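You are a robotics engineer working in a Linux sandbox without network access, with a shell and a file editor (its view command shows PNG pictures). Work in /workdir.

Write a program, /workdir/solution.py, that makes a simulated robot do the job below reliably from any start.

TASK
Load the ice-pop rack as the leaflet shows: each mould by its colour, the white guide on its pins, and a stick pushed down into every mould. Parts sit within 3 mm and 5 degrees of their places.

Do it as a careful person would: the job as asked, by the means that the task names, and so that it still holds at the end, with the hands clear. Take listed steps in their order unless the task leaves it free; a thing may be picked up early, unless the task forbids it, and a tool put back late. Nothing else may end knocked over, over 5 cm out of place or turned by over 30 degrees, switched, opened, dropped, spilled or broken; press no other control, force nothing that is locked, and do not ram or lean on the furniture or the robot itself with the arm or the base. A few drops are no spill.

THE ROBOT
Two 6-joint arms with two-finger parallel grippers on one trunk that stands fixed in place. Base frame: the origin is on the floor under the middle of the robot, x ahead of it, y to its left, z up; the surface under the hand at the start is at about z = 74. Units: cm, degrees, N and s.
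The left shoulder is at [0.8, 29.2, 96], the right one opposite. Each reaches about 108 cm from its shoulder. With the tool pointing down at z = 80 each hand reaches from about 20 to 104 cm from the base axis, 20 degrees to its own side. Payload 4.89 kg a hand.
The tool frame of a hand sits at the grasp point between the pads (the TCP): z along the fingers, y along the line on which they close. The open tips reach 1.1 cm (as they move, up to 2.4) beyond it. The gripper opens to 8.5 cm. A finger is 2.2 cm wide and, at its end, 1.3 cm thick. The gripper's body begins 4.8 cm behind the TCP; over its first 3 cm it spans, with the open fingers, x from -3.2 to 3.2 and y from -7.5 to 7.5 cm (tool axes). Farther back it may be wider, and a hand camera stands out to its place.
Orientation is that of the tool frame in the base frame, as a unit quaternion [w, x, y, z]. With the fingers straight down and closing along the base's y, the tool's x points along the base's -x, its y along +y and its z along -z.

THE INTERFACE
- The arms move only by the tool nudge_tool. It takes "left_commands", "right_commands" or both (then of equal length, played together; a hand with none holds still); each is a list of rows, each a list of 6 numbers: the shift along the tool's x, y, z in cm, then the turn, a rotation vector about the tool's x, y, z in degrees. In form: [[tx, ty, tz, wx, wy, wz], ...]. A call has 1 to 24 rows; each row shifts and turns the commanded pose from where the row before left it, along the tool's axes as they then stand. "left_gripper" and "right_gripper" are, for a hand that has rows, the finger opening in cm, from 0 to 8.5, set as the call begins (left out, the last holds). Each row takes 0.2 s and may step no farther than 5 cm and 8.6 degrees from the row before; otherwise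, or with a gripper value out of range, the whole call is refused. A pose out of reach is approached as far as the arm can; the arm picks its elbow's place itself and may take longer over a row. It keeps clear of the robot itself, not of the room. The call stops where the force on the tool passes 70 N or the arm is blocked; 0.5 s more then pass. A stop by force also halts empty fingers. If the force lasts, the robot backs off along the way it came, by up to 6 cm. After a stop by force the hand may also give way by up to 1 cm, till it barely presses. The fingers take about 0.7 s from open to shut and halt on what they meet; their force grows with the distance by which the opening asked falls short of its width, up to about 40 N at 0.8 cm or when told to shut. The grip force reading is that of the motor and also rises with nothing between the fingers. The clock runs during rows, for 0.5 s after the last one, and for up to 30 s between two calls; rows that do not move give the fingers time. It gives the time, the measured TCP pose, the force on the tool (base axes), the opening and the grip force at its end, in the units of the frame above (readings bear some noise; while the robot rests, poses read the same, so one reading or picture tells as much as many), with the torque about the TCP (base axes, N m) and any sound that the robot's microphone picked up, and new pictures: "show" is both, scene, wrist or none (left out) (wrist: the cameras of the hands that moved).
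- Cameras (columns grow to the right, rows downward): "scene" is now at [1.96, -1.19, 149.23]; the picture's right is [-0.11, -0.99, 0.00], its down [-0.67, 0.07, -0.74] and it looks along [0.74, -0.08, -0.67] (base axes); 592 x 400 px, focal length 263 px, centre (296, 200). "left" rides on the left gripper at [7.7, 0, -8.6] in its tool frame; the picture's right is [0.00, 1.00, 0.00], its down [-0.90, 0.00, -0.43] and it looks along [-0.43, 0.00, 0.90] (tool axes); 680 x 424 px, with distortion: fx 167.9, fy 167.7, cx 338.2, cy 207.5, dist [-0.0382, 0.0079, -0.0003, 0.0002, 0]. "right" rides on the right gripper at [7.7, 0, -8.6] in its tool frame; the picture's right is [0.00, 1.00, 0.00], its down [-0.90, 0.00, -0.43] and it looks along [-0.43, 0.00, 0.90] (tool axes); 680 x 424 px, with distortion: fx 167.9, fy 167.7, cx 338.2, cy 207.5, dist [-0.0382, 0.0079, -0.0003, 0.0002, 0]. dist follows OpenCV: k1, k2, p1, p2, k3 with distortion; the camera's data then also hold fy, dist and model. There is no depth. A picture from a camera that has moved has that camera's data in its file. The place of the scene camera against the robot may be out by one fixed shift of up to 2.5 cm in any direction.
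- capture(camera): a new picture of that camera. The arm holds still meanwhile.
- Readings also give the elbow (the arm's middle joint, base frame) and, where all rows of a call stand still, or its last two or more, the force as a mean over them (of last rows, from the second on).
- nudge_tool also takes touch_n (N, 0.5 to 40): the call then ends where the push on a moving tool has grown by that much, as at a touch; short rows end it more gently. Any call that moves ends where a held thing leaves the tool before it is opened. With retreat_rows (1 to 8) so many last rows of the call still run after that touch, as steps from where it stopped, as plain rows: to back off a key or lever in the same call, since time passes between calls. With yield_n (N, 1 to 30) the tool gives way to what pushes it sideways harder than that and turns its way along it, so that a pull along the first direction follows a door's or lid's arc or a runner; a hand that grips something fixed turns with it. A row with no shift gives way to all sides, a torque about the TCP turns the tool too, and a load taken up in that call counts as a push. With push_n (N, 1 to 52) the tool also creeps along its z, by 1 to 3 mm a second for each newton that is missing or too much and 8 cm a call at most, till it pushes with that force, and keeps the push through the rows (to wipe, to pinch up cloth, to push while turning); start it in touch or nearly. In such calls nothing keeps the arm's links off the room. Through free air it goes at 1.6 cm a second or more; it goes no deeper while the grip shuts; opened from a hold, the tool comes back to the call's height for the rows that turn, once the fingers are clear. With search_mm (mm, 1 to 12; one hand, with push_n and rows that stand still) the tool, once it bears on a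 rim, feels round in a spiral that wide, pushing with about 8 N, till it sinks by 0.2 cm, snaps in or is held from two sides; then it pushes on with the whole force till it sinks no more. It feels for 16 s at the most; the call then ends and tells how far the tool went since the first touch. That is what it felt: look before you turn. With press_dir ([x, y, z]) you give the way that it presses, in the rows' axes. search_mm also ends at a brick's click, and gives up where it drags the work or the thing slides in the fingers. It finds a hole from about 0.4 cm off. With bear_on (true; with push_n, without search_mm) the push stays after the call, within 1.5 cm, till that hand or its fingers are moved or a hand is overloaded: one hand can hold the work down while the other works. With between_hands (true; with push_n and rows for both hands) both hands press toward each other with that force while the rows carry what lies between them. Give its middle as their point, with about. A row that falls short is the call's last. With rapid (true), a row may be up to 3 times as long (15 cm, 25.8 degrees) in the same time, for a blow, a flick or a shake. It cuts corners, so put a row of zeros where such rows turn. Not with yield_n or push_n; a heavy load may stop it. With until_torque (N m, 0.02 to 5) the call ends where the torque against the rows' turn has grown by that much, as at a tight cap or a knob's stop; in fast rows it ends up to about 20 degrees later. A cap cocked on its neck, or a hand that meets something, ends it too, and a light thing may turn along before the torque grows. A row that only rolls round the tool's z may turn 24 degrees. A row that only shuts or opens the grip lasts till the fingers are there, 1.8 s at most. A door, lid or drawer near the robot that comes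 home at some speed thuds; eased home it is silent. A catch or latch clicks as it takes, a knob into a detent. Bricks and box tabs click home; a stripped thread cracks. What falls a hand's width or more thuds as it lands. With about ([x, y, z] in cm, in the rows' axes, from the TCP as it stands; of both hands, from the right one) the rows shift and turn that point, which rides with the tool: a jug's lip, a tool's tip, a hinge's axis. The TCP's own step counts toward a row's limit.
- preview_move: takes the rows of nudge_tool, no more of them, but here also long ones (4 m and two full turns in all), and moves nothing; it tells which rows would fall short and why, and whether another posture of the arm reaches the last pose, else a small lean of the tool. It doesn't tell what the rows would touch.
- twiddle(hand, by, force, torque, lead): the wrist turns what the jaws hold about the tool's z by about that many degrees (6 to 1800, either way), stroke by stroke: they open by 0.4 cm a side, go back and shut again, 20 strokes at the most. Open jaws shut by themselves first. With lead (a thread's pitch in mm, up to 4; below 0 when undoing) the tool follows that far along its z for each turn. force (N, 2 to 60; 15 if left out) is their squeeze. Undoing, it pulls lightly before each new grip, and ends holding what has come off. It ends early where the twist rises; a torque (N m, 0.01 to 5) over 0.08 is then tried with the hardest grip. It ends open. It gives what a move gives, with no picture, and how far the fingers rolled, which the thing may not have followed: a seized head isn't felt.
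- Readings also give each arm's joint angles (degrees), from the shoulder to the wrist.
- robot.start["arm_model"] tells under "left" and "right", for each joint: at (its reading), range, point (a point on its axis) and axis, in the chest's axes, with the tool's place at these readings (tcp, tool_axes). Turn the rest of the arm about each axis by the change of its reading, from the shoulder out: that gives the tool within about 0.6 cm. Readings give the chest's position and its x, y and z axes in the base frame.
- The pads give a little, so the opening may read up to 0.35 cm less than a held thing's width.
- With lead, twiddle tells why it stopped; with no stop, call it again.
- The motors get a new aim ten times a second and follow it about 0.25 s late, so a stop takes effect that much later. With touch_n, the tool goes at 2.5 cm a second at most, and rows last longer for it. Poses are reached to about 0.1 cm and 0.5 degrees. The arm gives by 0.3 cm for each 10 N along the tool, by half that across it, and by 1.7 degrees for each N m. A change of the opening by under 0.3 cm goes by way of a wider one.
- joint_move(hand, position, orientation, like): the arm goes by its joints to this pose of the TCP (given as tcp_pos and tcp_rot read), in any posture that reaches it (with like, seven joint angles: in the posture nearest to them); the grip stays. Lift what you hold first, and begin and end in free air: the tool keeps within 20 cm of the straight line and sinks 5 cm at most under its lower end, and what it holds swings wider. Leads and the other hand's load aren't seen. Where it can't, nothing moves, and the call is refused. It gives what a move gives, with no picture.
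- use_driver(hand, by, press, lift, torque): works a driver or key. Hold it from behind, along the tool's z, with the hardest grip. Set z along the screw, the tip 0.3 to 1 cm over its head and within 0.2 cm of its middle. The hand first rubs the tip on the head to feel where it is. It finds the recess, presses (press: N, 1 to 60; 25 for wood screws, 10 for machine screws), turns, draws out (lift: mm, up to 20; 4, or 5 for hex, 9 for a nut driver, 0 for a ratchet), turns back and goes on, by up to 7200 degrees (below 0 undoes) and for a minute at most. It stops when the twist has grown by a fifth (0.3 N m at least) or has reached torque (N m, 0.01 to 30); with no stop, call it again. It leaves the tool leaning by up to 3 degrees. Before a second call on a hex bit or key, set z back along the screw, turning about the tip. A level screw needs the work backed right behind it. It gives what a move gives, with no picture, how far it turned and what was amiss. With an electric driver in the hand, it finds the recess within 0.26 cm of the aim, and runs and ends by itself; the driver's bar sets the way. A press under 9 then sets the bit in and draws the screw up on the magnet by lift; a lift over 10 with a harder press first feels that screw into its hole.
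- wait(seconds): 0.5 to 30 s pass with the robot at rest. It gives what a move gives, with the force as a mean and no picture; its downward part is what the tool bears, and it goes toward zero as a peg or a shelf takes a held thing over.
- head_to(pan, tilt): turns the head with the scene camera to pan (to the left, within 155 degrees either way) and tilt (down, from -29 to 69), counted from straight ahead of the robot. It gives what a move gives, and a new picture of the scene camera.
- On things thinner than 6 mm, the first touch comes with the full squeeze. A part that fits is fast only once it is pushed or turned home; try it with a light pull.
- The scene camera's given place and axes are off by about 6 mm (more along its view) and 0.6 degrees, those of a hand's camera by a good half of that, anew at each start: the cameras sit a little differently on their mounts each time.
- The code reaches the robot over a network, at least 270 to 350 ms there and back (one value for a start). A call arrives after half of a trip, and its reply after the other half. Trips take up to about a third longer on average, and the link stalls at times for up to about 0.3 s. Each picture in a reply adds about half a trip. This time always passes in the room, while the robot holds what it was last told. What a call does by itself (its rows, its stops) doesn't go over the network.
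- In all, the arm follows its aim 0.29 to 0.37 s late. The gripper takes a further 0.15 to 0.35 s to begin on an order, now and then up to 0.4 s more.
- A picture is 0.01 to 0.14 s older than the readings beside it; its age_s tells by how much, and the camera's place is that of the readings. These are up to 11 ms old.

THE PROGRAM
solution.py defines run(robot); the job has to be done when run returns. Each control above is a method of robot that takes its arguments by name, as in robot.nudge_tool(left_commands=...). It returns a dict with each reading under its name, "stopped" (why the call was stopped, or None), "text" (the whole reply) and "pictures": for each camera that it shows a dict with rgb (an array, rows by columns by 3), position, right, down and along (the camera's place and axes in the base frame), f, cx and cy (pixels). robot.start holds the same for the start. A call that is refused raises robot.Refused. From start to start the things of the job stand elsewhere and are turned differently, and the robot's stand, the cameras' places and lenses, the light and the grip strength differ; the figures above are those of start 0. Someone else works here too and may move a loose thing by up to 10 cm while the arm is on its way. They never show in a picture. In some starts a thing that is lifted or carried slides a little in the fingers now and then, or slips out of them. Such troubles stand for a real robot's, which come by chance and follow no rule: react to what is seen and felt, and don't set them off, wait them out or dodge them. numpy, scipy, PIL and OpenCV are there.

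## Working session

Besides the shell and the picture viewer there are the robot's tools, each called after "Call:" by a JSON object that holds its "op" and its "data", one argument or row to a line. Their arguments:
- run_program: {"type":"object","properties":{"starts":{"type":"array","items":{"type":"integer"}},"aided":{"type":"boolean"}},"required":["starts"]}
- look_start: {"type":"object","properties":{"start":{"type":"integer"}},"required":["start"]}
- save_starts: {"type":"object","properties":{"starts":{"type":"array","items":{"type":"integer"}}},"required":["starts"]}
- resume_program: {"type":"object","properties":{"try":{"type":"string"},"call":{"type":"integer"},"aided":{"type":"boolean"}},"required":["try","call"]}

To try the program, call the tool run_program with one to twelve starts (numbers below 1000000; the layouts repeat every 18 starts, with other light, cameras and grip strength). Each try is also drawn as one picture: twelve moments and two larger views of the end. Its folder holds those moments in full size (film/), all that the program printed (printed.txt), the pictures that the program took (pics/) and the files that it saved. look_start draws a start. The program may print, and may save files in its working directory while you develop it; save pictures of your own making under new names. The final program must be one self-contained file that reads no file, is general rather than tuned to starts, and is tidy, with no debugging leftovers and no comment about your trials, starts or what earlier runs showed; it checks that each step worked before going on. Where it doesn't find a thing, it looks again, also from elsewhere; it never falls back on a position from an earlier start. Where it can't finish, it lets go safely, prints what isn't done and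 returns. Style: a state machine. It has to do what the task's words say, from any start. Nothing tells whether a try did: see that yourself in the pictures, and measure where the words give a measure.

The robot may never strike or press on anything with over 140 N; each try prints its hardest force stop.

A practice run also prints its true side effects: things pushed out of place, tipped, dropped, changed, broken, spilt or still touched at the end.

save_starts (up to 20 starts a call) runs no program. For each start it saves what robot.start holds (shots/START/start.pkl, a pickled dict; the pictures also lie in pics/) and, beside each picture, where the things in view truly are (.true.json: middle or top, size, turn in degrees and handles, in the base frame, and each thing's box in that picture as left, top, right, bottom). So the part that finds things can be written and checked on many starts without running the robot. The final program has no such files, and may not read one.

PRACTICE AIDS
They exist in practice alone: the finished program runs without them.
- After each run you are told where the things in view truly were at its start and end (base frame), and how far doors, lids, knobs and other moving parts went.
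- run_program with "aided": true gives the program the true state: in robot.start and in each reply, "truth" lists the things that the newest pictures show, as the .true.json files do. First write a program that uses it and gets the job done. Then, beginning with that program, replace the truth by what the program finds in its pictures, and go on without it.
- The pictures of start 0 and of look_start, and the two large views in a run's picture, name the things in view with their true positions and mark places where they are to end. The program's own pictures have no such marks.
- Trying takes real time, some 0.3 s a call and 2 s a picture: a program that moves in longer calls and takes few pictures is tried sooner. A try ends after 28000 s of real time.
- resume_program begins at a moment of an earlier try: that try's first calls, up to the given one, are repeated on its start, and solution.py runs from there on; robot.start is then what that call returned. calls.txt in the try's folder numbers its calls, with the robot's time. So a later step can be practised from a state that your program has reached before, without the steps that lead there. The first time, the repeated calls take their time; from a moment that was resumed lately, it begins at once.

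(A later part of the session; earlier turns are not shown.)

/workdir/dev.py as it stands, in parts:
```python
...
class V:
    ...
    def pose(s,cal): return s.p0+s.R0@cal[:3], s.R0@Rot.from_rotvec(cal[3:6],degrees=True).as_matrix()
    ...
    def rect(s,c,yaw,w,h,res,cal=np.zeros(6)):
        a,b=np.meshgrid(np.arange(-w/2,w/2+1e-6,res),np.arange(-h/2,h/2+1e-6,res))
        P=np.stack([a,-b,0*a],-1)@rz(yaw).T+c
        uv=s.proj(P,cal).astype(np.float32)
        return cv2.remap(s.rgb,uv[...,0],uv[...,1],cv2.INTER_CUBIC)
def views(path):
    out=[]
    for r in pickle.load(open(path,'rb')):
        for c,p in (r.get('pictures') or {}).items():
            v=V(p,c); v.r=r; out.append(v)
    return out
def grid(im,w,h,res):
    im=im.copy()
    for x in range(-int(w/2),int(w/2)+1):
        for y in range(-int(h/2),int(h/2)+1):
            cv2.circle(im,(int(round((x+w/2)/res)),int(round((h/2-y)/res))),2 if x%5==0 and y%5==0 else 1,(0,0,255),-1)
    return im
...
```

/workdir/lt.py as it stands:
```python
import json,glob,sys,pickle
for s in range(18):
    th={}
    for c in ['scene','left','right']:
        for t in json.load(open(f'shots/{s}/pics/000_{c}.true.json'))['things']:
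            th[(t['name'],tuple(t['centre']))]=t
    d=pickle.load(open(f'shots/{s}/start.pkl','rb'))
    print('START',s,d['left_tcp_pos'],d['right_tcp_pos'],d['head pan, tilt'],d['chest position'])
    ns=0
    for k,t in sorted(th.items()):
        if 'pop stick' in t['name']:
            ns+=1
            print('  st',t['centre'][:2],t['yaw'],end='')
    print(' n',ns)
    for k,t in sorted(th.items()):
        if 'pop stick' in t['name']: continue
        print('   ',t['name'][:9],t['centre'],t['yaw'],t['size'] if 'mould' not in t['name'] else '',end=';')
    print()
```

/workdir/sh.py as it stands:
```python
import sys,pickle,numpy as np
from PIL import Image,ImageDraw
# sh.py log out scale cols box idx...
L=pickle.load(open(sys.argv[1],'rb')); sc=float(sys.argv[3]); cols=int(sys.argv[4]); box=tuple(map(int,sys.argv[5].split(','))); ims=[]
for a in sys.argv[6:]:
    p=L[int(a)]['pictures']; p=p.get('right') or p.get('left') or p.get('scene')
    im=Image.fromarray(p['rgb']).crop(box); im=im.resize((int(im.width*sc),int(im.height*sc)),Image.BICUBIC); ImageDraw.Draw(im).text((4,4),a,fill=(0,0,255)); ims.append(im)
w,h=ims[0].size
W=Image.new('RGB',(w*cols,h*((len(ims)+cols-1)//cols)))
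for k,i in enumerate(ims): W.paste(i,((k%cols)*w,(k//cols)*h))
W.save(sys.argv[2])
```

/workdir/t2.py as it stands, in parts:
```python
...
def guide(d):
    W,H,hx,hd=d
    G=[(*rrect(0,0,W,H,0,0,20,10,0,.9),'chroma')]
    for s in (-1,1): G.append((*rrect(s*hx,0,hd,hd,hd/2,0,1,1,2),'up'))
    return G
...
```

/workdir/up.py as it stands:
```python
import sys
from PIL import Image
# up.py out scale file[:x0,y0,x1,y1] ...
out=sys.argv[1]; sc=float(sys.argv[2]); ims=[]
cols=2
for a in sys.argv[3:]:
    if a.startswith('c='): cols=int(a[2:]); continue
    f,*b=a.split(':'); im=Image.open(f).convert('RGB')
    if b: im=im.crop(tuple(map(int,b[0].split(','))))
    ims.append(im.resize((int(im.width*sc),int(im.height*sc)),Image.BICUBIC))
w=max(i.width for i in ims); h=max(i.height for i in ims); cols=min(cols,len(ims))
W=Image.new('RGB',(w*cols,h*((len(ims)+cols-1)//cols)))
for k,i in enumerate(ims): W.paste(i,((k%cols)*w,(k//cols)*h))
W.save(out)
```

View /tmp/a.png

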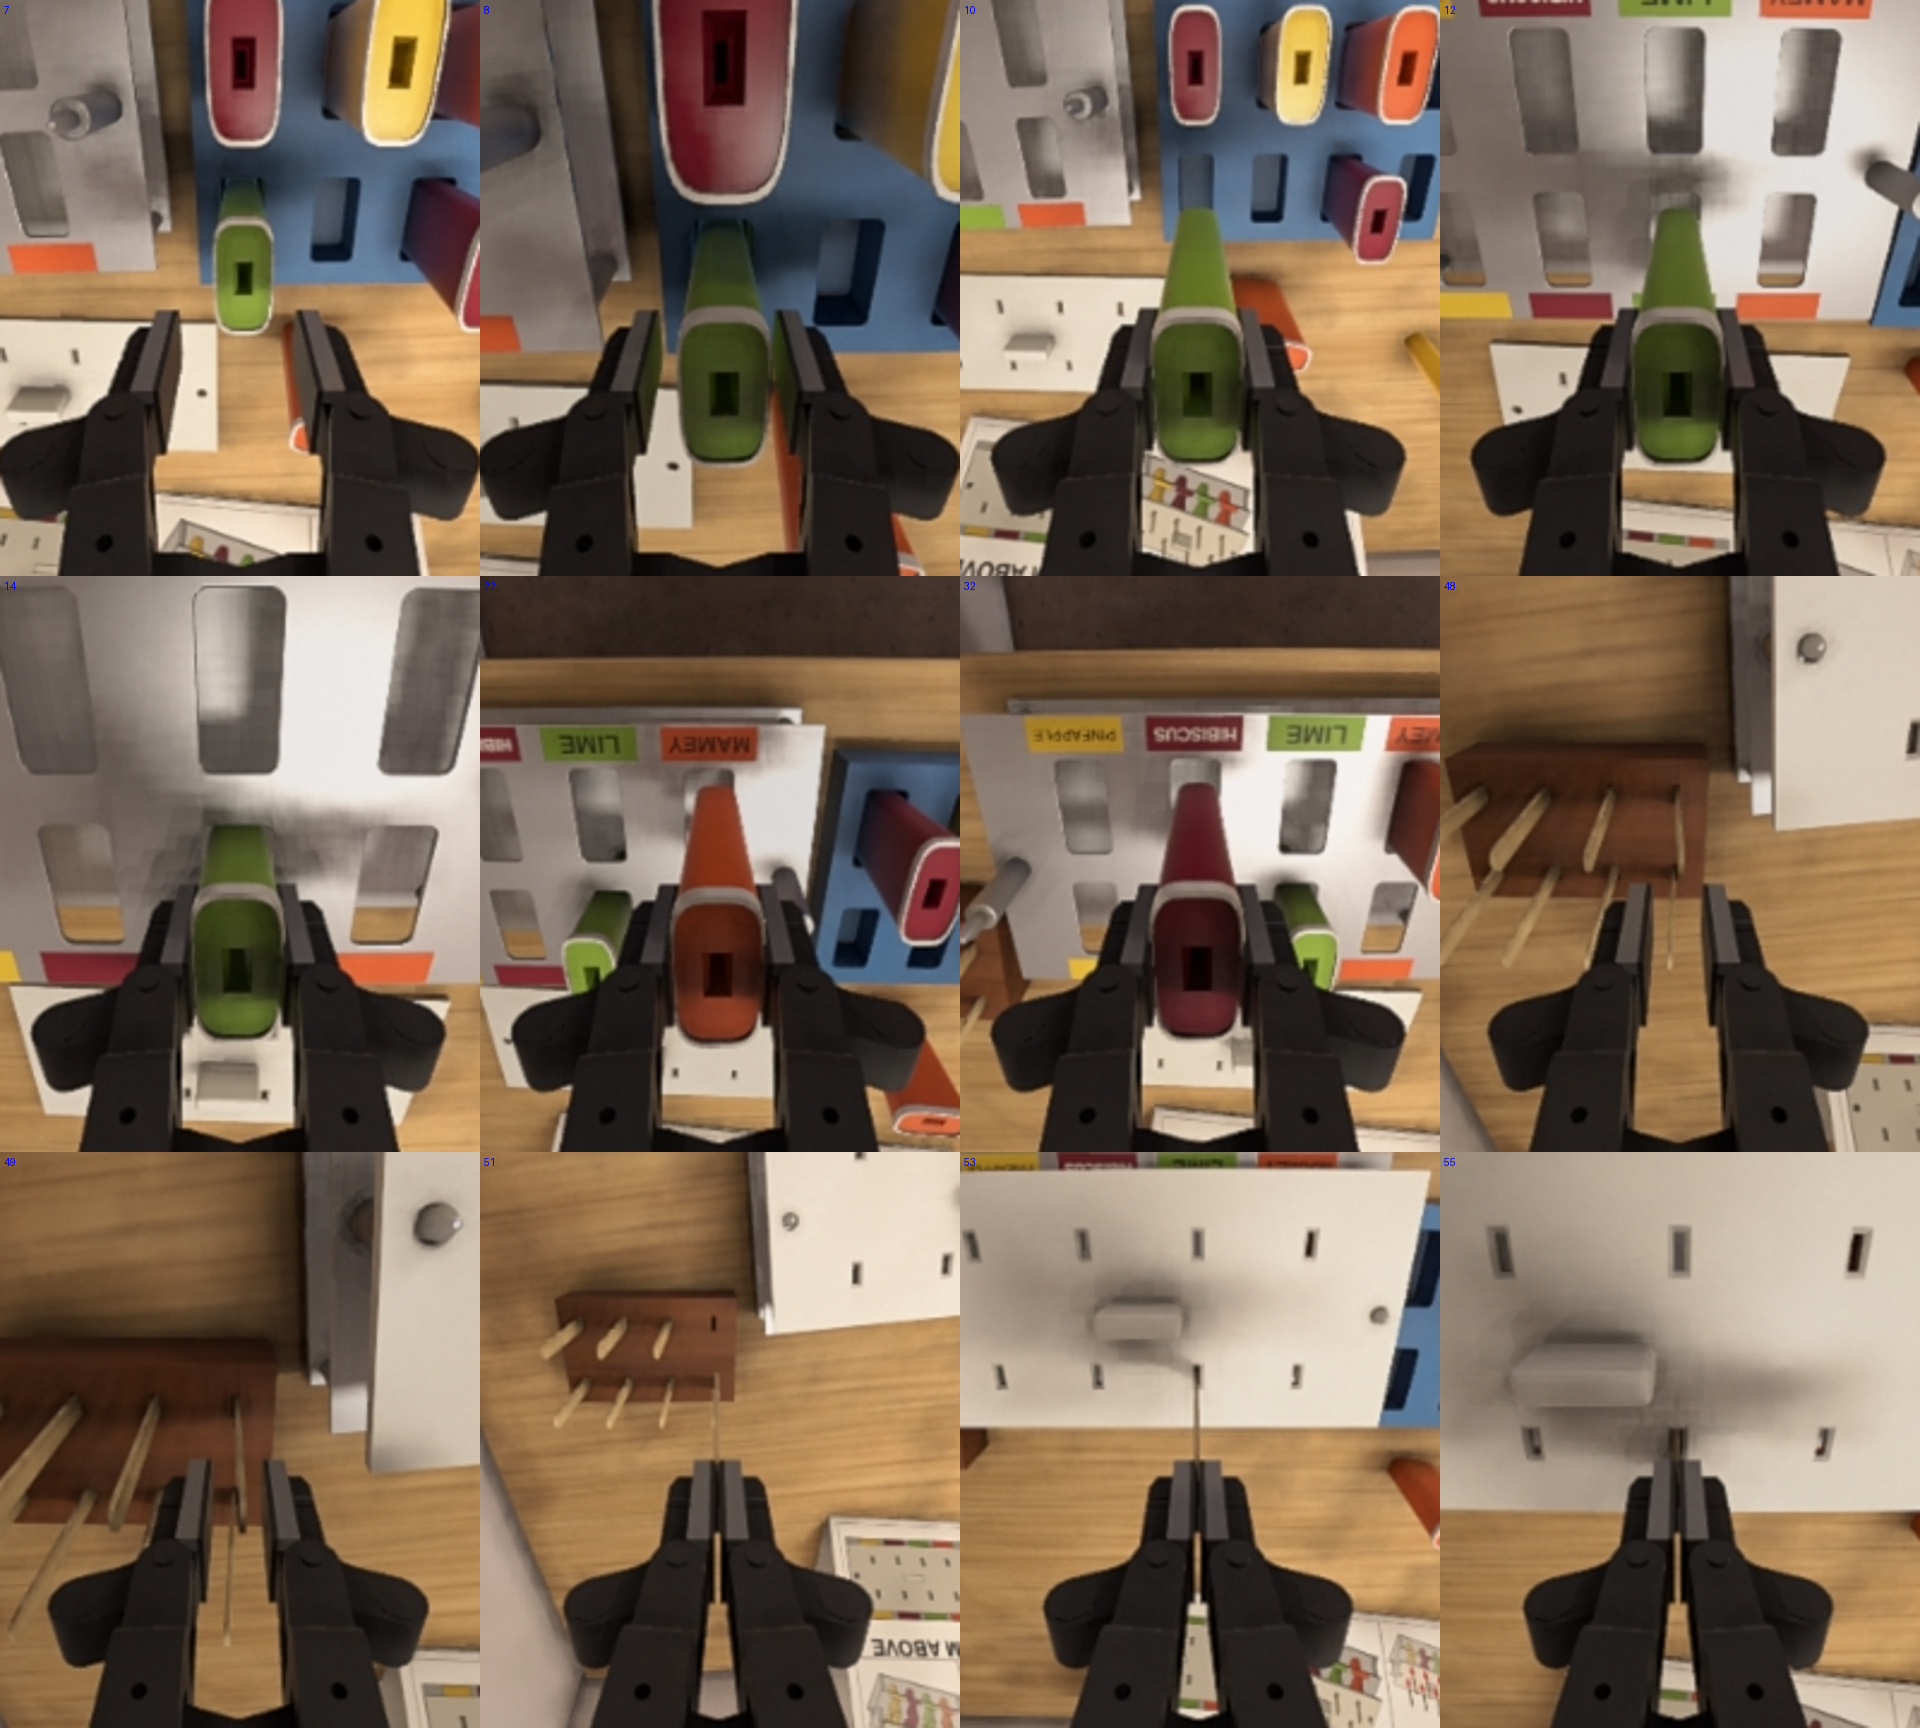

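View /tmp/b.png

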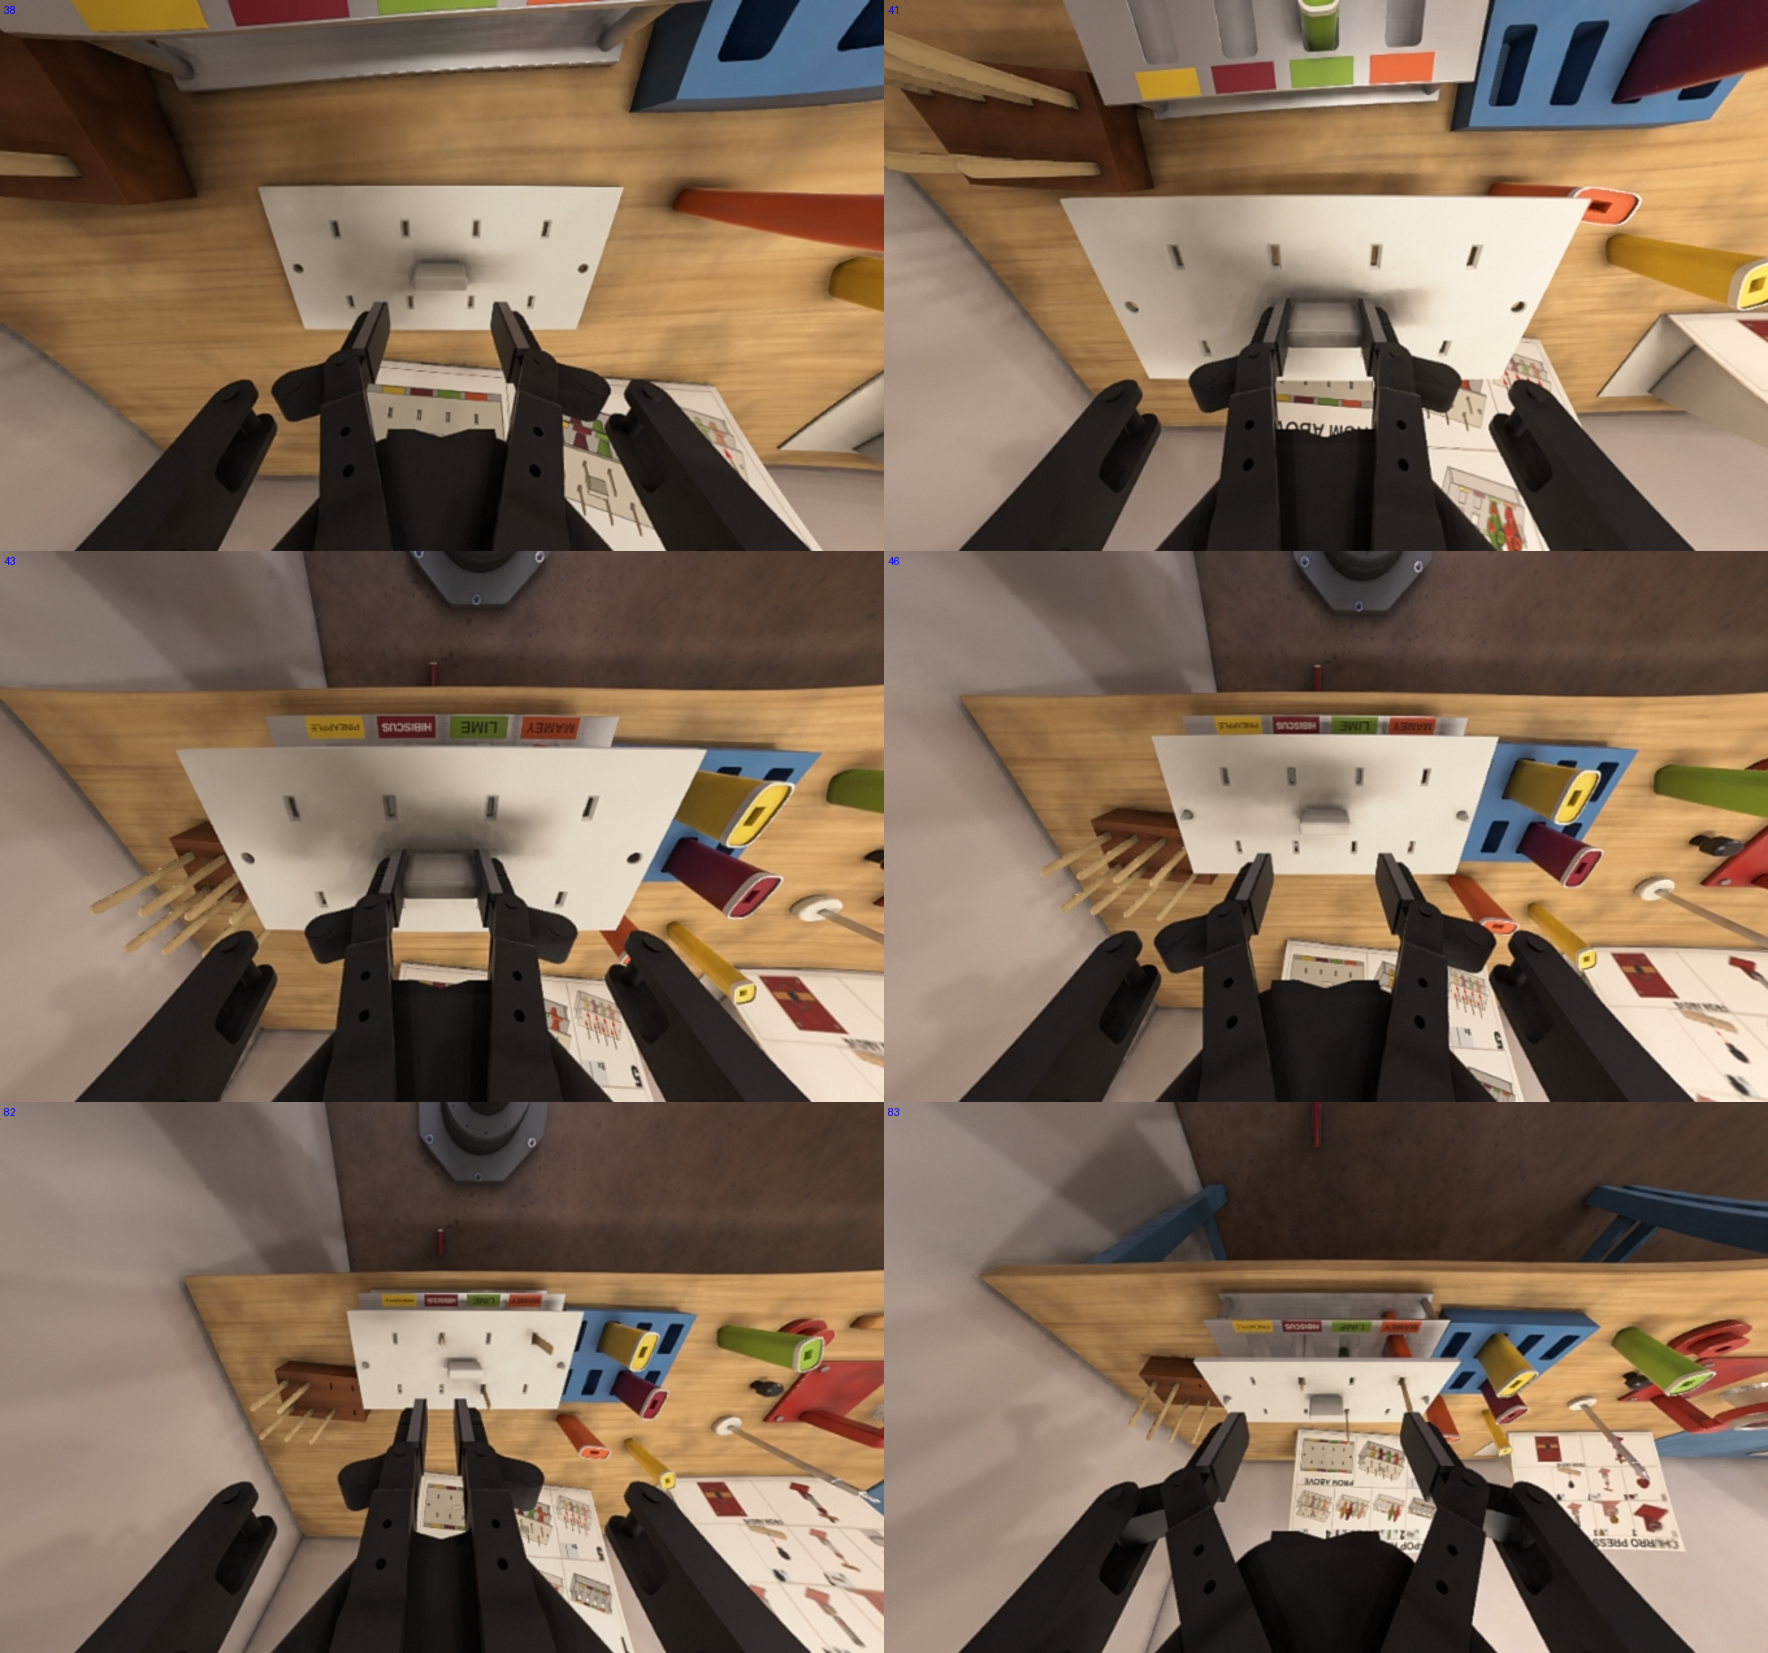

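```bash
cd /workdir
python3 -c "
from PIL import Image
W=Image.new('RGB',(3*640,6*300))
for s in range(18):
    im=Image.open(f'shots/{s}/pics/000_left.png').crop((240,130,660,330)).rotate(180).resize((630,300),Image.BICUBIC); W.paste(im,((s%3)*640,(s//3)*300))
W.save('/tmp/a.png')"
```

```text
(no output)
```

View /tmp/a.png

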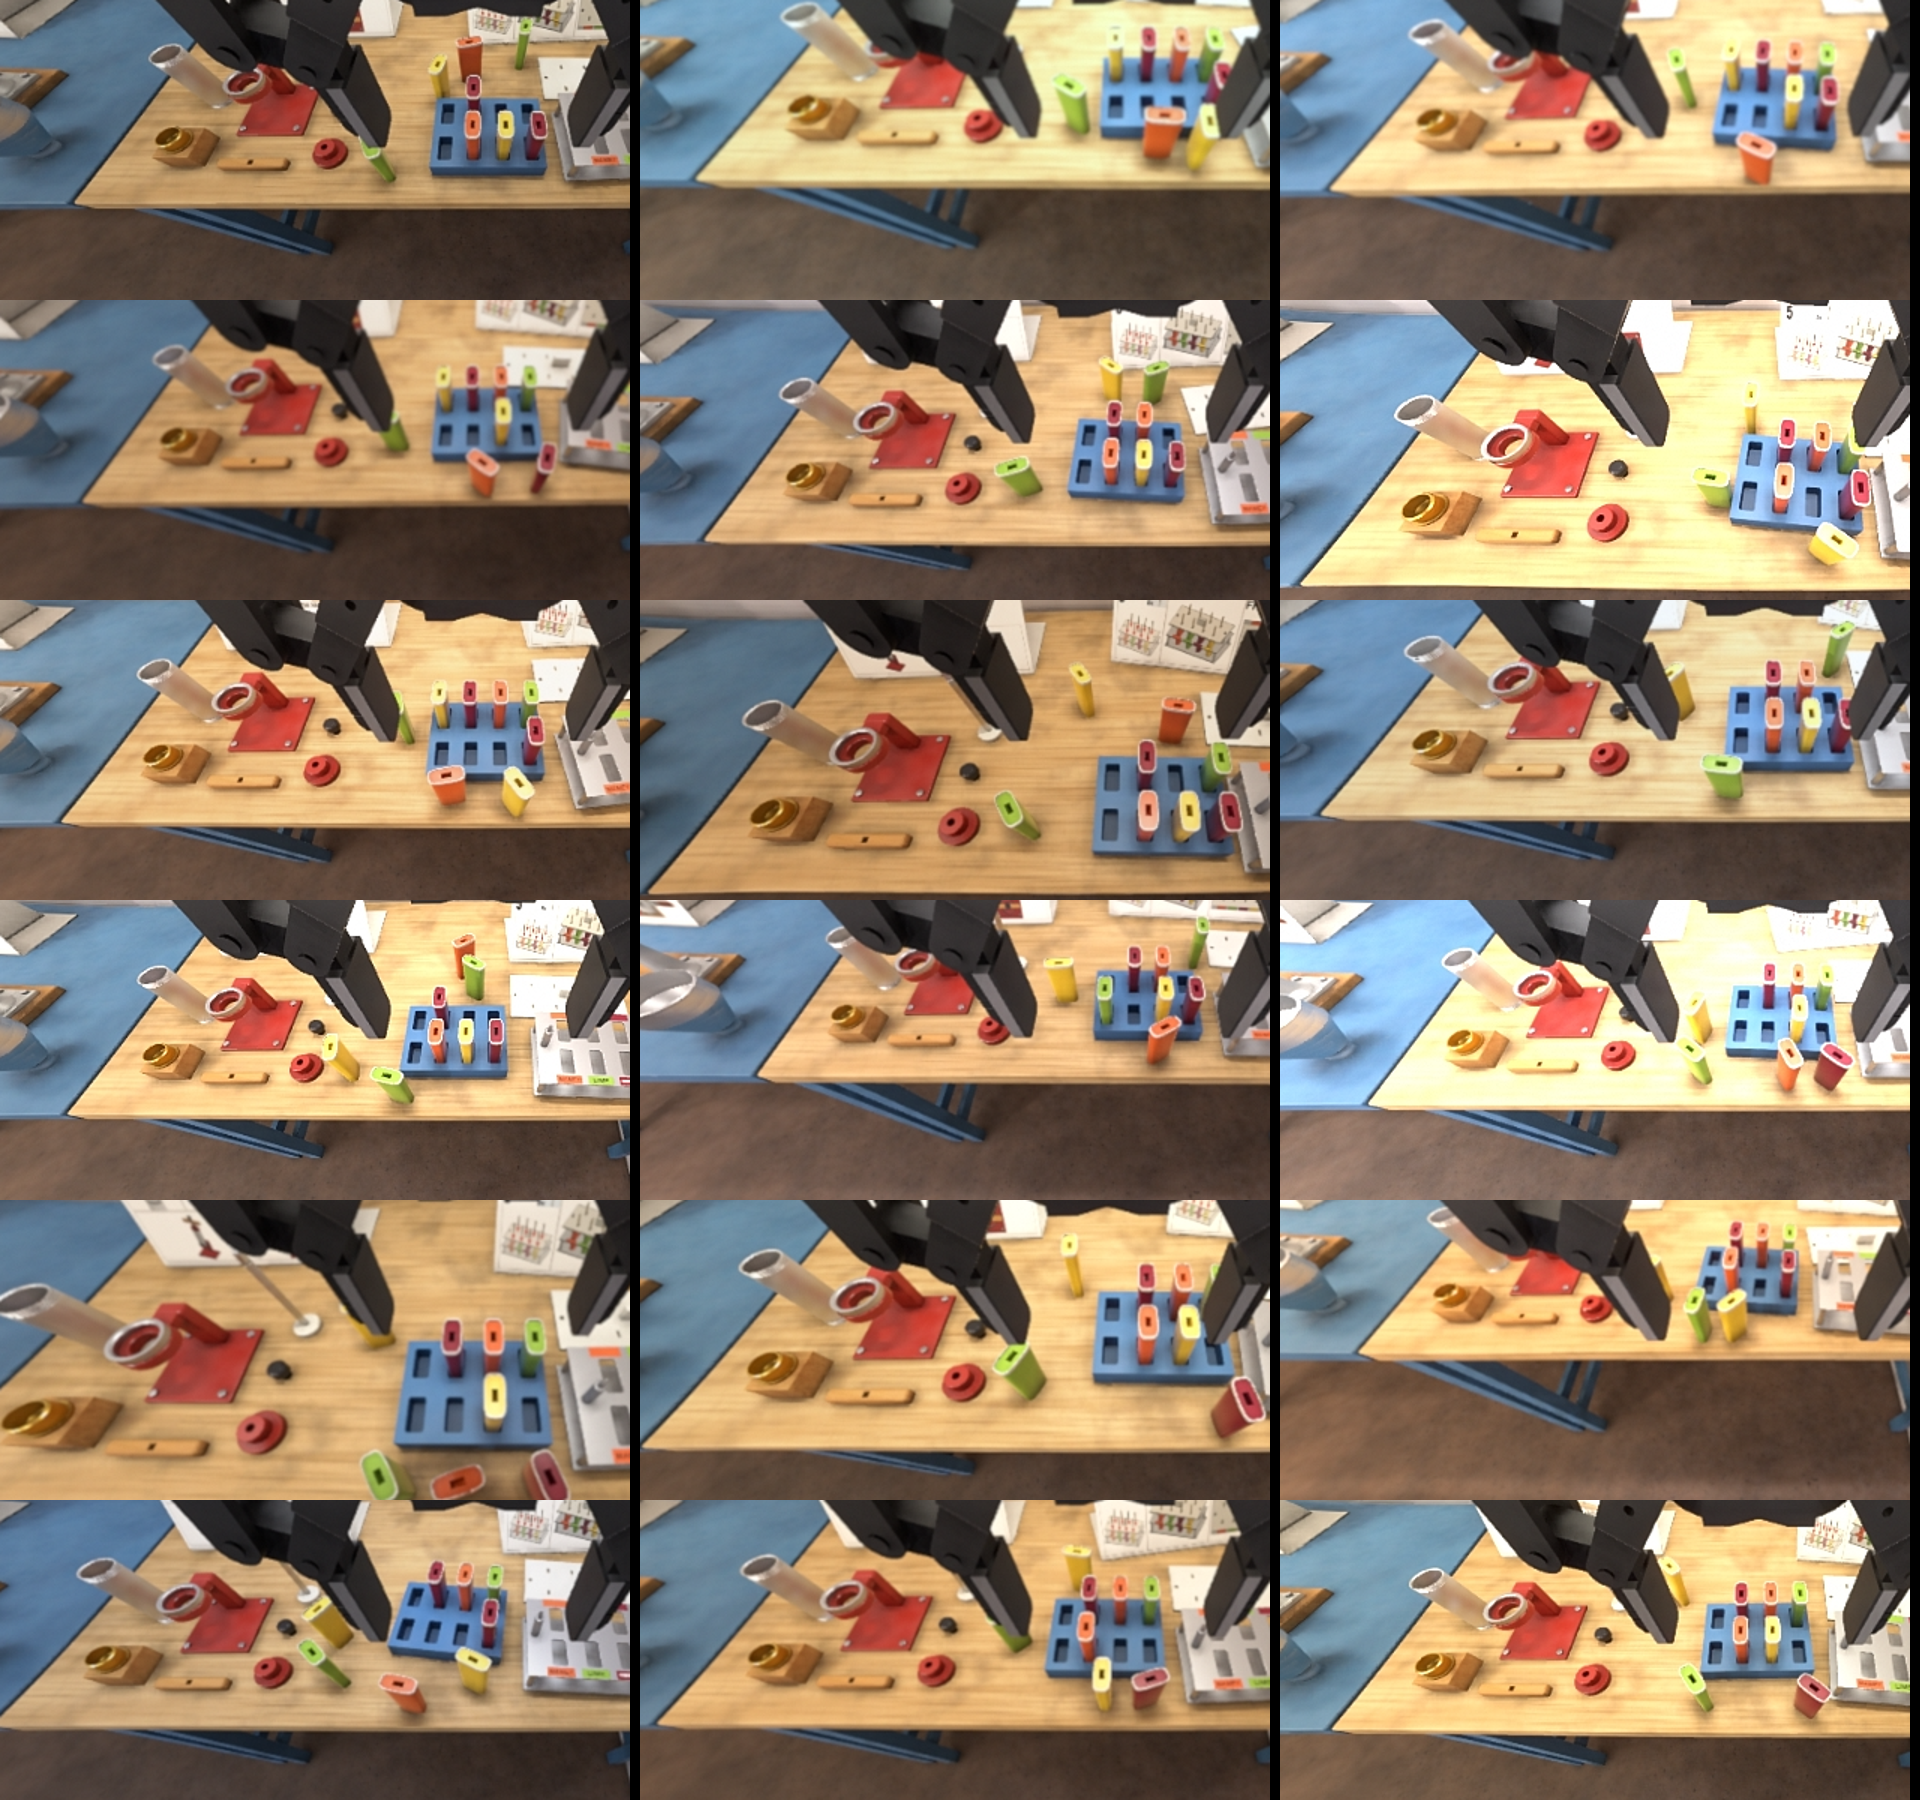

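```bash
cd /workdir; cat >> dev.py <<'E'
def ray(v,uv,cal=np.zeros(6)):
    p,R=v.pose(cal); K=np.array([[v.f[0],0,v.c[0]],[0,v.f[1],v.c[1]],[0,0,1]])
    uv=np.array(uv,float)
    xy=cv2.undistortPointsIter(uv.reshape(1,1,2),K,v.d,None,None,(3,50,1e-9)).ravel(); d=R@np.r_[xy,1]; return p,d/np.linalg.norm(d)
def tri(rays):
    A=sum(np.eye(3)-np.outer(d,d) for p,d in rays); b=sum((np.eye(3)-np.outer(d,d))@p for p,d in rays); return np.linalg.solve(A,b)
def onz(r,z): return r[0]+r[1]*(z-r[0][2])/r[1][2]
E
cat > t3.py <<'E'
from dev import *
np.set_printoptions(precision=1,suppress=True)
vs=views('runs/003_start16/log.pkl'); x=np.load('/tmp/x.npy'); cr=x[20:26]; cl=x[29:35]
r=lambda i,u,v: ray(vs[i],(u/1.4,v/1.4),cl if vs[i].cam=='left' else cr)
print('rod base',onz(r(26,627,301),75),tri([r(26,627,301),r(27,684,345)]),'top',tri([r(26,692,354),r(27,846,470),r(0,876,376)]))
print('ring',tri([r(26,775,270),r(33,822,361)]),'tube',tri([r(26,880,307),r(33,925,397)]),'knob',onz(r(26,650,253),76),'cap',onz(r(26,665,191),76))
print('leaflet',onz(r(23,377,213),74),onz(r(23,643,177),74),tri([r(23,402,373),r(24,0,0)]) if 0 else '')
print('churro leaflet',onz(r(23,742,207),74),onz(r(0,690,375),74),onz(r(0,865,376),74))
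print('table',onz(r(0,178,147),74),onz(r(0,900,149),74),onz(r(23,287,267),74))
a=[grid(vs[i].rect(np.array([80.9,15,z]),-90,30,20,1/25,cl),30,20,1/25) for i,z in ((26,77.5),(30,77.5))]
v7=views('runs/005_start7/log.pkl')
k=[i for i,v in enumerate(v7) if v.r['tag']=='lift'][-3:]
b=[grid(v7[i].rect(np.array([73.7,-35.6,78]),-96,30,20,1/25),30,20,1/25) for i in (k[0],k[2])]
k=[i for i,v in enumerate(v7) if v.r['tag']=='over'][:1]
c=[grid(vs[27].rect(np.array([69,15,83.5]),-91,7.5,5,1/100,cl),7.5,5,1/100),grid(v7[k[0]+1].rect(np.array([63.3,5.6,84]),-2,7.5,5,1/100),7.5,5,1/100)]
Image.fromarray(np.vstack([np.hstack(a),np.hstack(b),np.hstack(c)])).save('/tmp/a.png')
E
python3 t3.py
```

```text
rod base [93.  45.1 75. ] [93.4 45.4 74.5] top [92.5 44.1 90.7]
ring [83.9 59.3 83.1] tube [89.  74.7 84.8] knob [83.5 45.8 76. ] cap [73.8 45.2 76. ]
leaflet [122.1 -24.   74. ] [112.5  15.3  74. ] 
churro leaflet [118.5  36.4  74. ] [109.5  39.8  74. ] [110.1  83.   74. ]
table [ 64.5 -54.8  74. ] [64.1 51.8 74. ] [149.7 -60.9  74. ]
```

View /tmp/a.png

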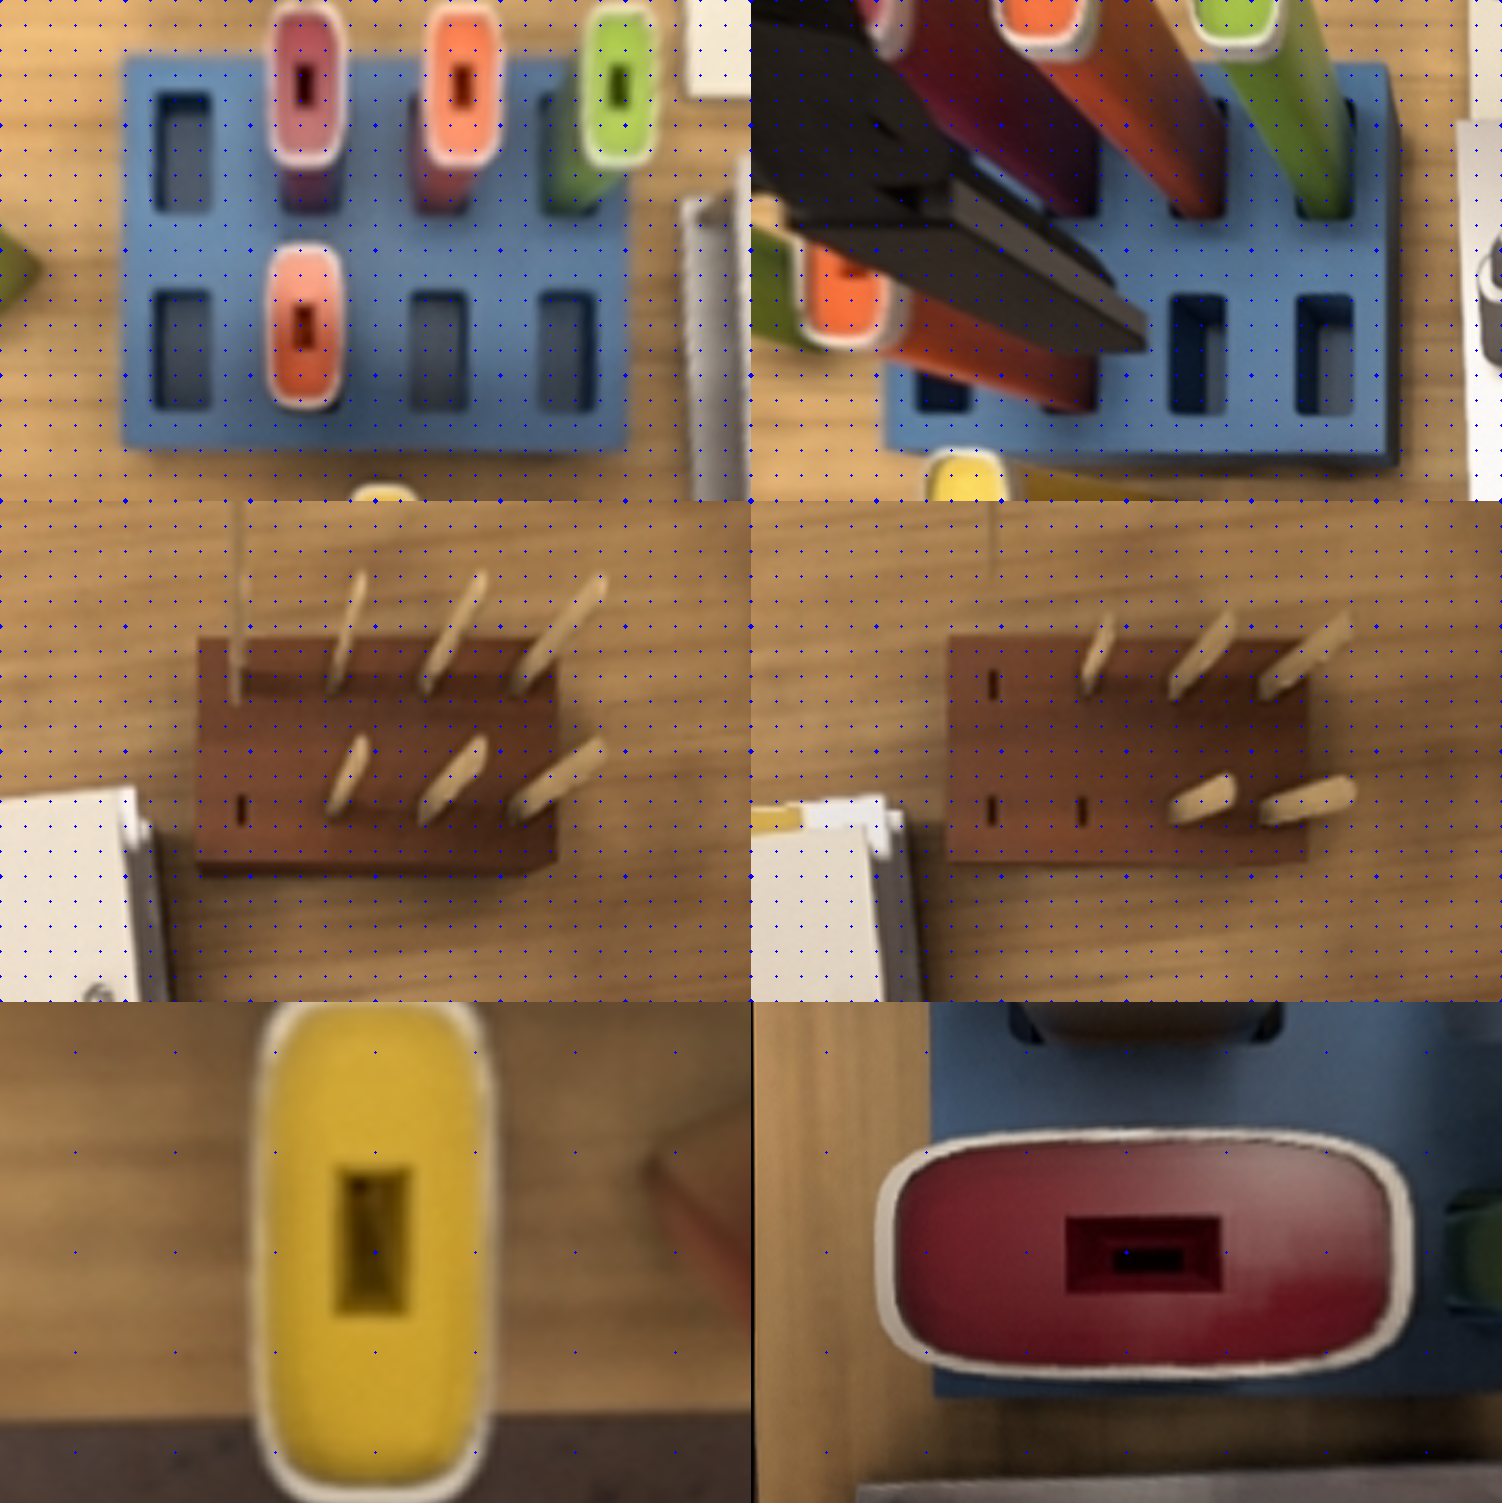

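```bash
cd /workdir
cat > t4.py <<'E'
from dev import *
import json
ims=[]
for s in range(18):
    d=pickle.load(open(f'shots/{s}/start.pkl','rb')); v=V(d['pictures']['scene'],'scene')
    res=0.3; im=v.rect(np.array([95,-20.,74]),-90,150,90,res).copy()
    px=lambda x,y:(int((-(y+20)+75)/res),int((45-(x-95))/res))
    for y in range(-90,51,10):
        for x in range(50,141,10): cv2.circle(im,px(x,y),2 if y in(0,-50) or x==100 else 1,(0,0,255),-1)
    for c in ('scene','right'):
      for t in json.load(open(f'shots/{s}/pics/000_{c}.true.json'))['things']: cv2.circle(im,px(*t['centre'][:2]),2,(255,0,255),-1)
    cv2.putText(im,str(s),(5,20),0,.7,(255,0,0),2); ims.append(im)
Image.fromarray(np.vstack([np.hstack(ims[i:i+3]) for i in range(0,18,3)])).save('/tmp/a.png')
E
python3 t4.py
```

```text
(no output)
```

View /tmp/a.png

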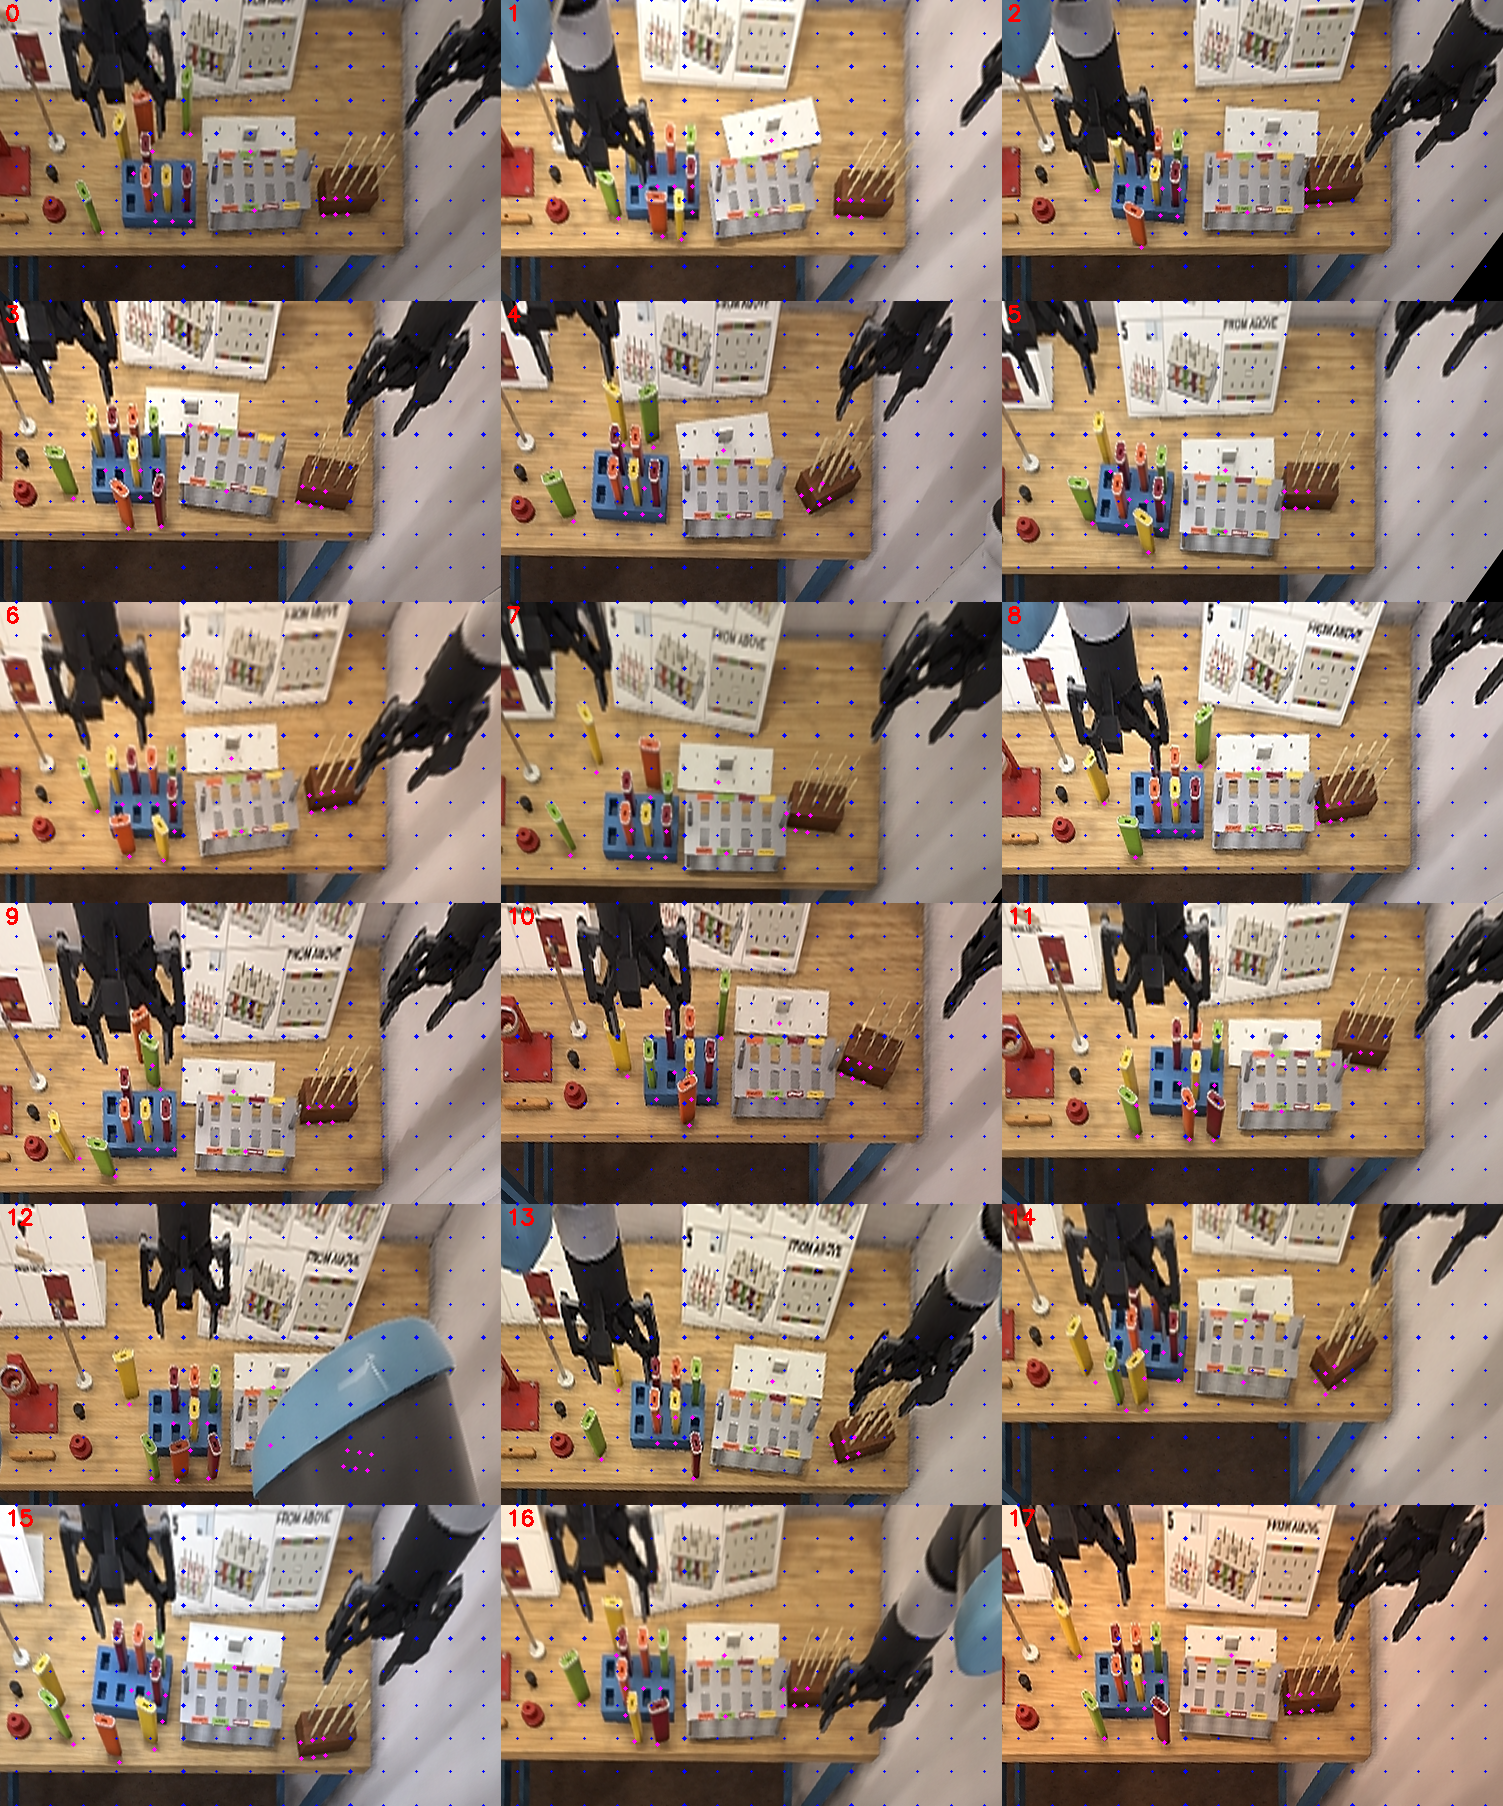

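```bash
cd /workdir; cat > t5.py <<'E'
from dev import *
np.set_printoptions(precision=1,suppress=True)
vs=views('runs/003_start16/log.pkl'); x=np.load('/tmp/x.npy'); cr=x[20:26]; cl=x[29:35]
r=lambda i,u,v: ray(vs[i],(u/1.4,v/1.4),cl if vs[i].cam=='left' else cr)
print('floor line',onz(r(0,362,140),0),onz(r(0,345,5),0),onz(r(2,362,150),0),onz(r(2,358,5),0))
print('table',onz(r(0,178,147),74),onz(r(0,292,395),74),onz(r(2,85,160),74),onz(r(2,135,480),74))
v=vs[25]; Image.fromarray(np.vstack([np.hstack([cv2.resize(v.rgb,None,fx=1.4,fy=1.4),cv2.resize(vs[24].rgb,(952,594))])])).save('/tmp/a.png')
E
python3 t5.py
```

```text
floor line [ 54.4 -57.2   0. ] [ 14.  -55.8   0. ] [ 28.4 -57.2   0. ] [-27.3 -57.4   0. ]
table [ 64.5 -54.8  74. ] [116.1 -54.9  74. ] [ 64.6 -54.7  74. ] [103.8 -55.2  74. ]
```

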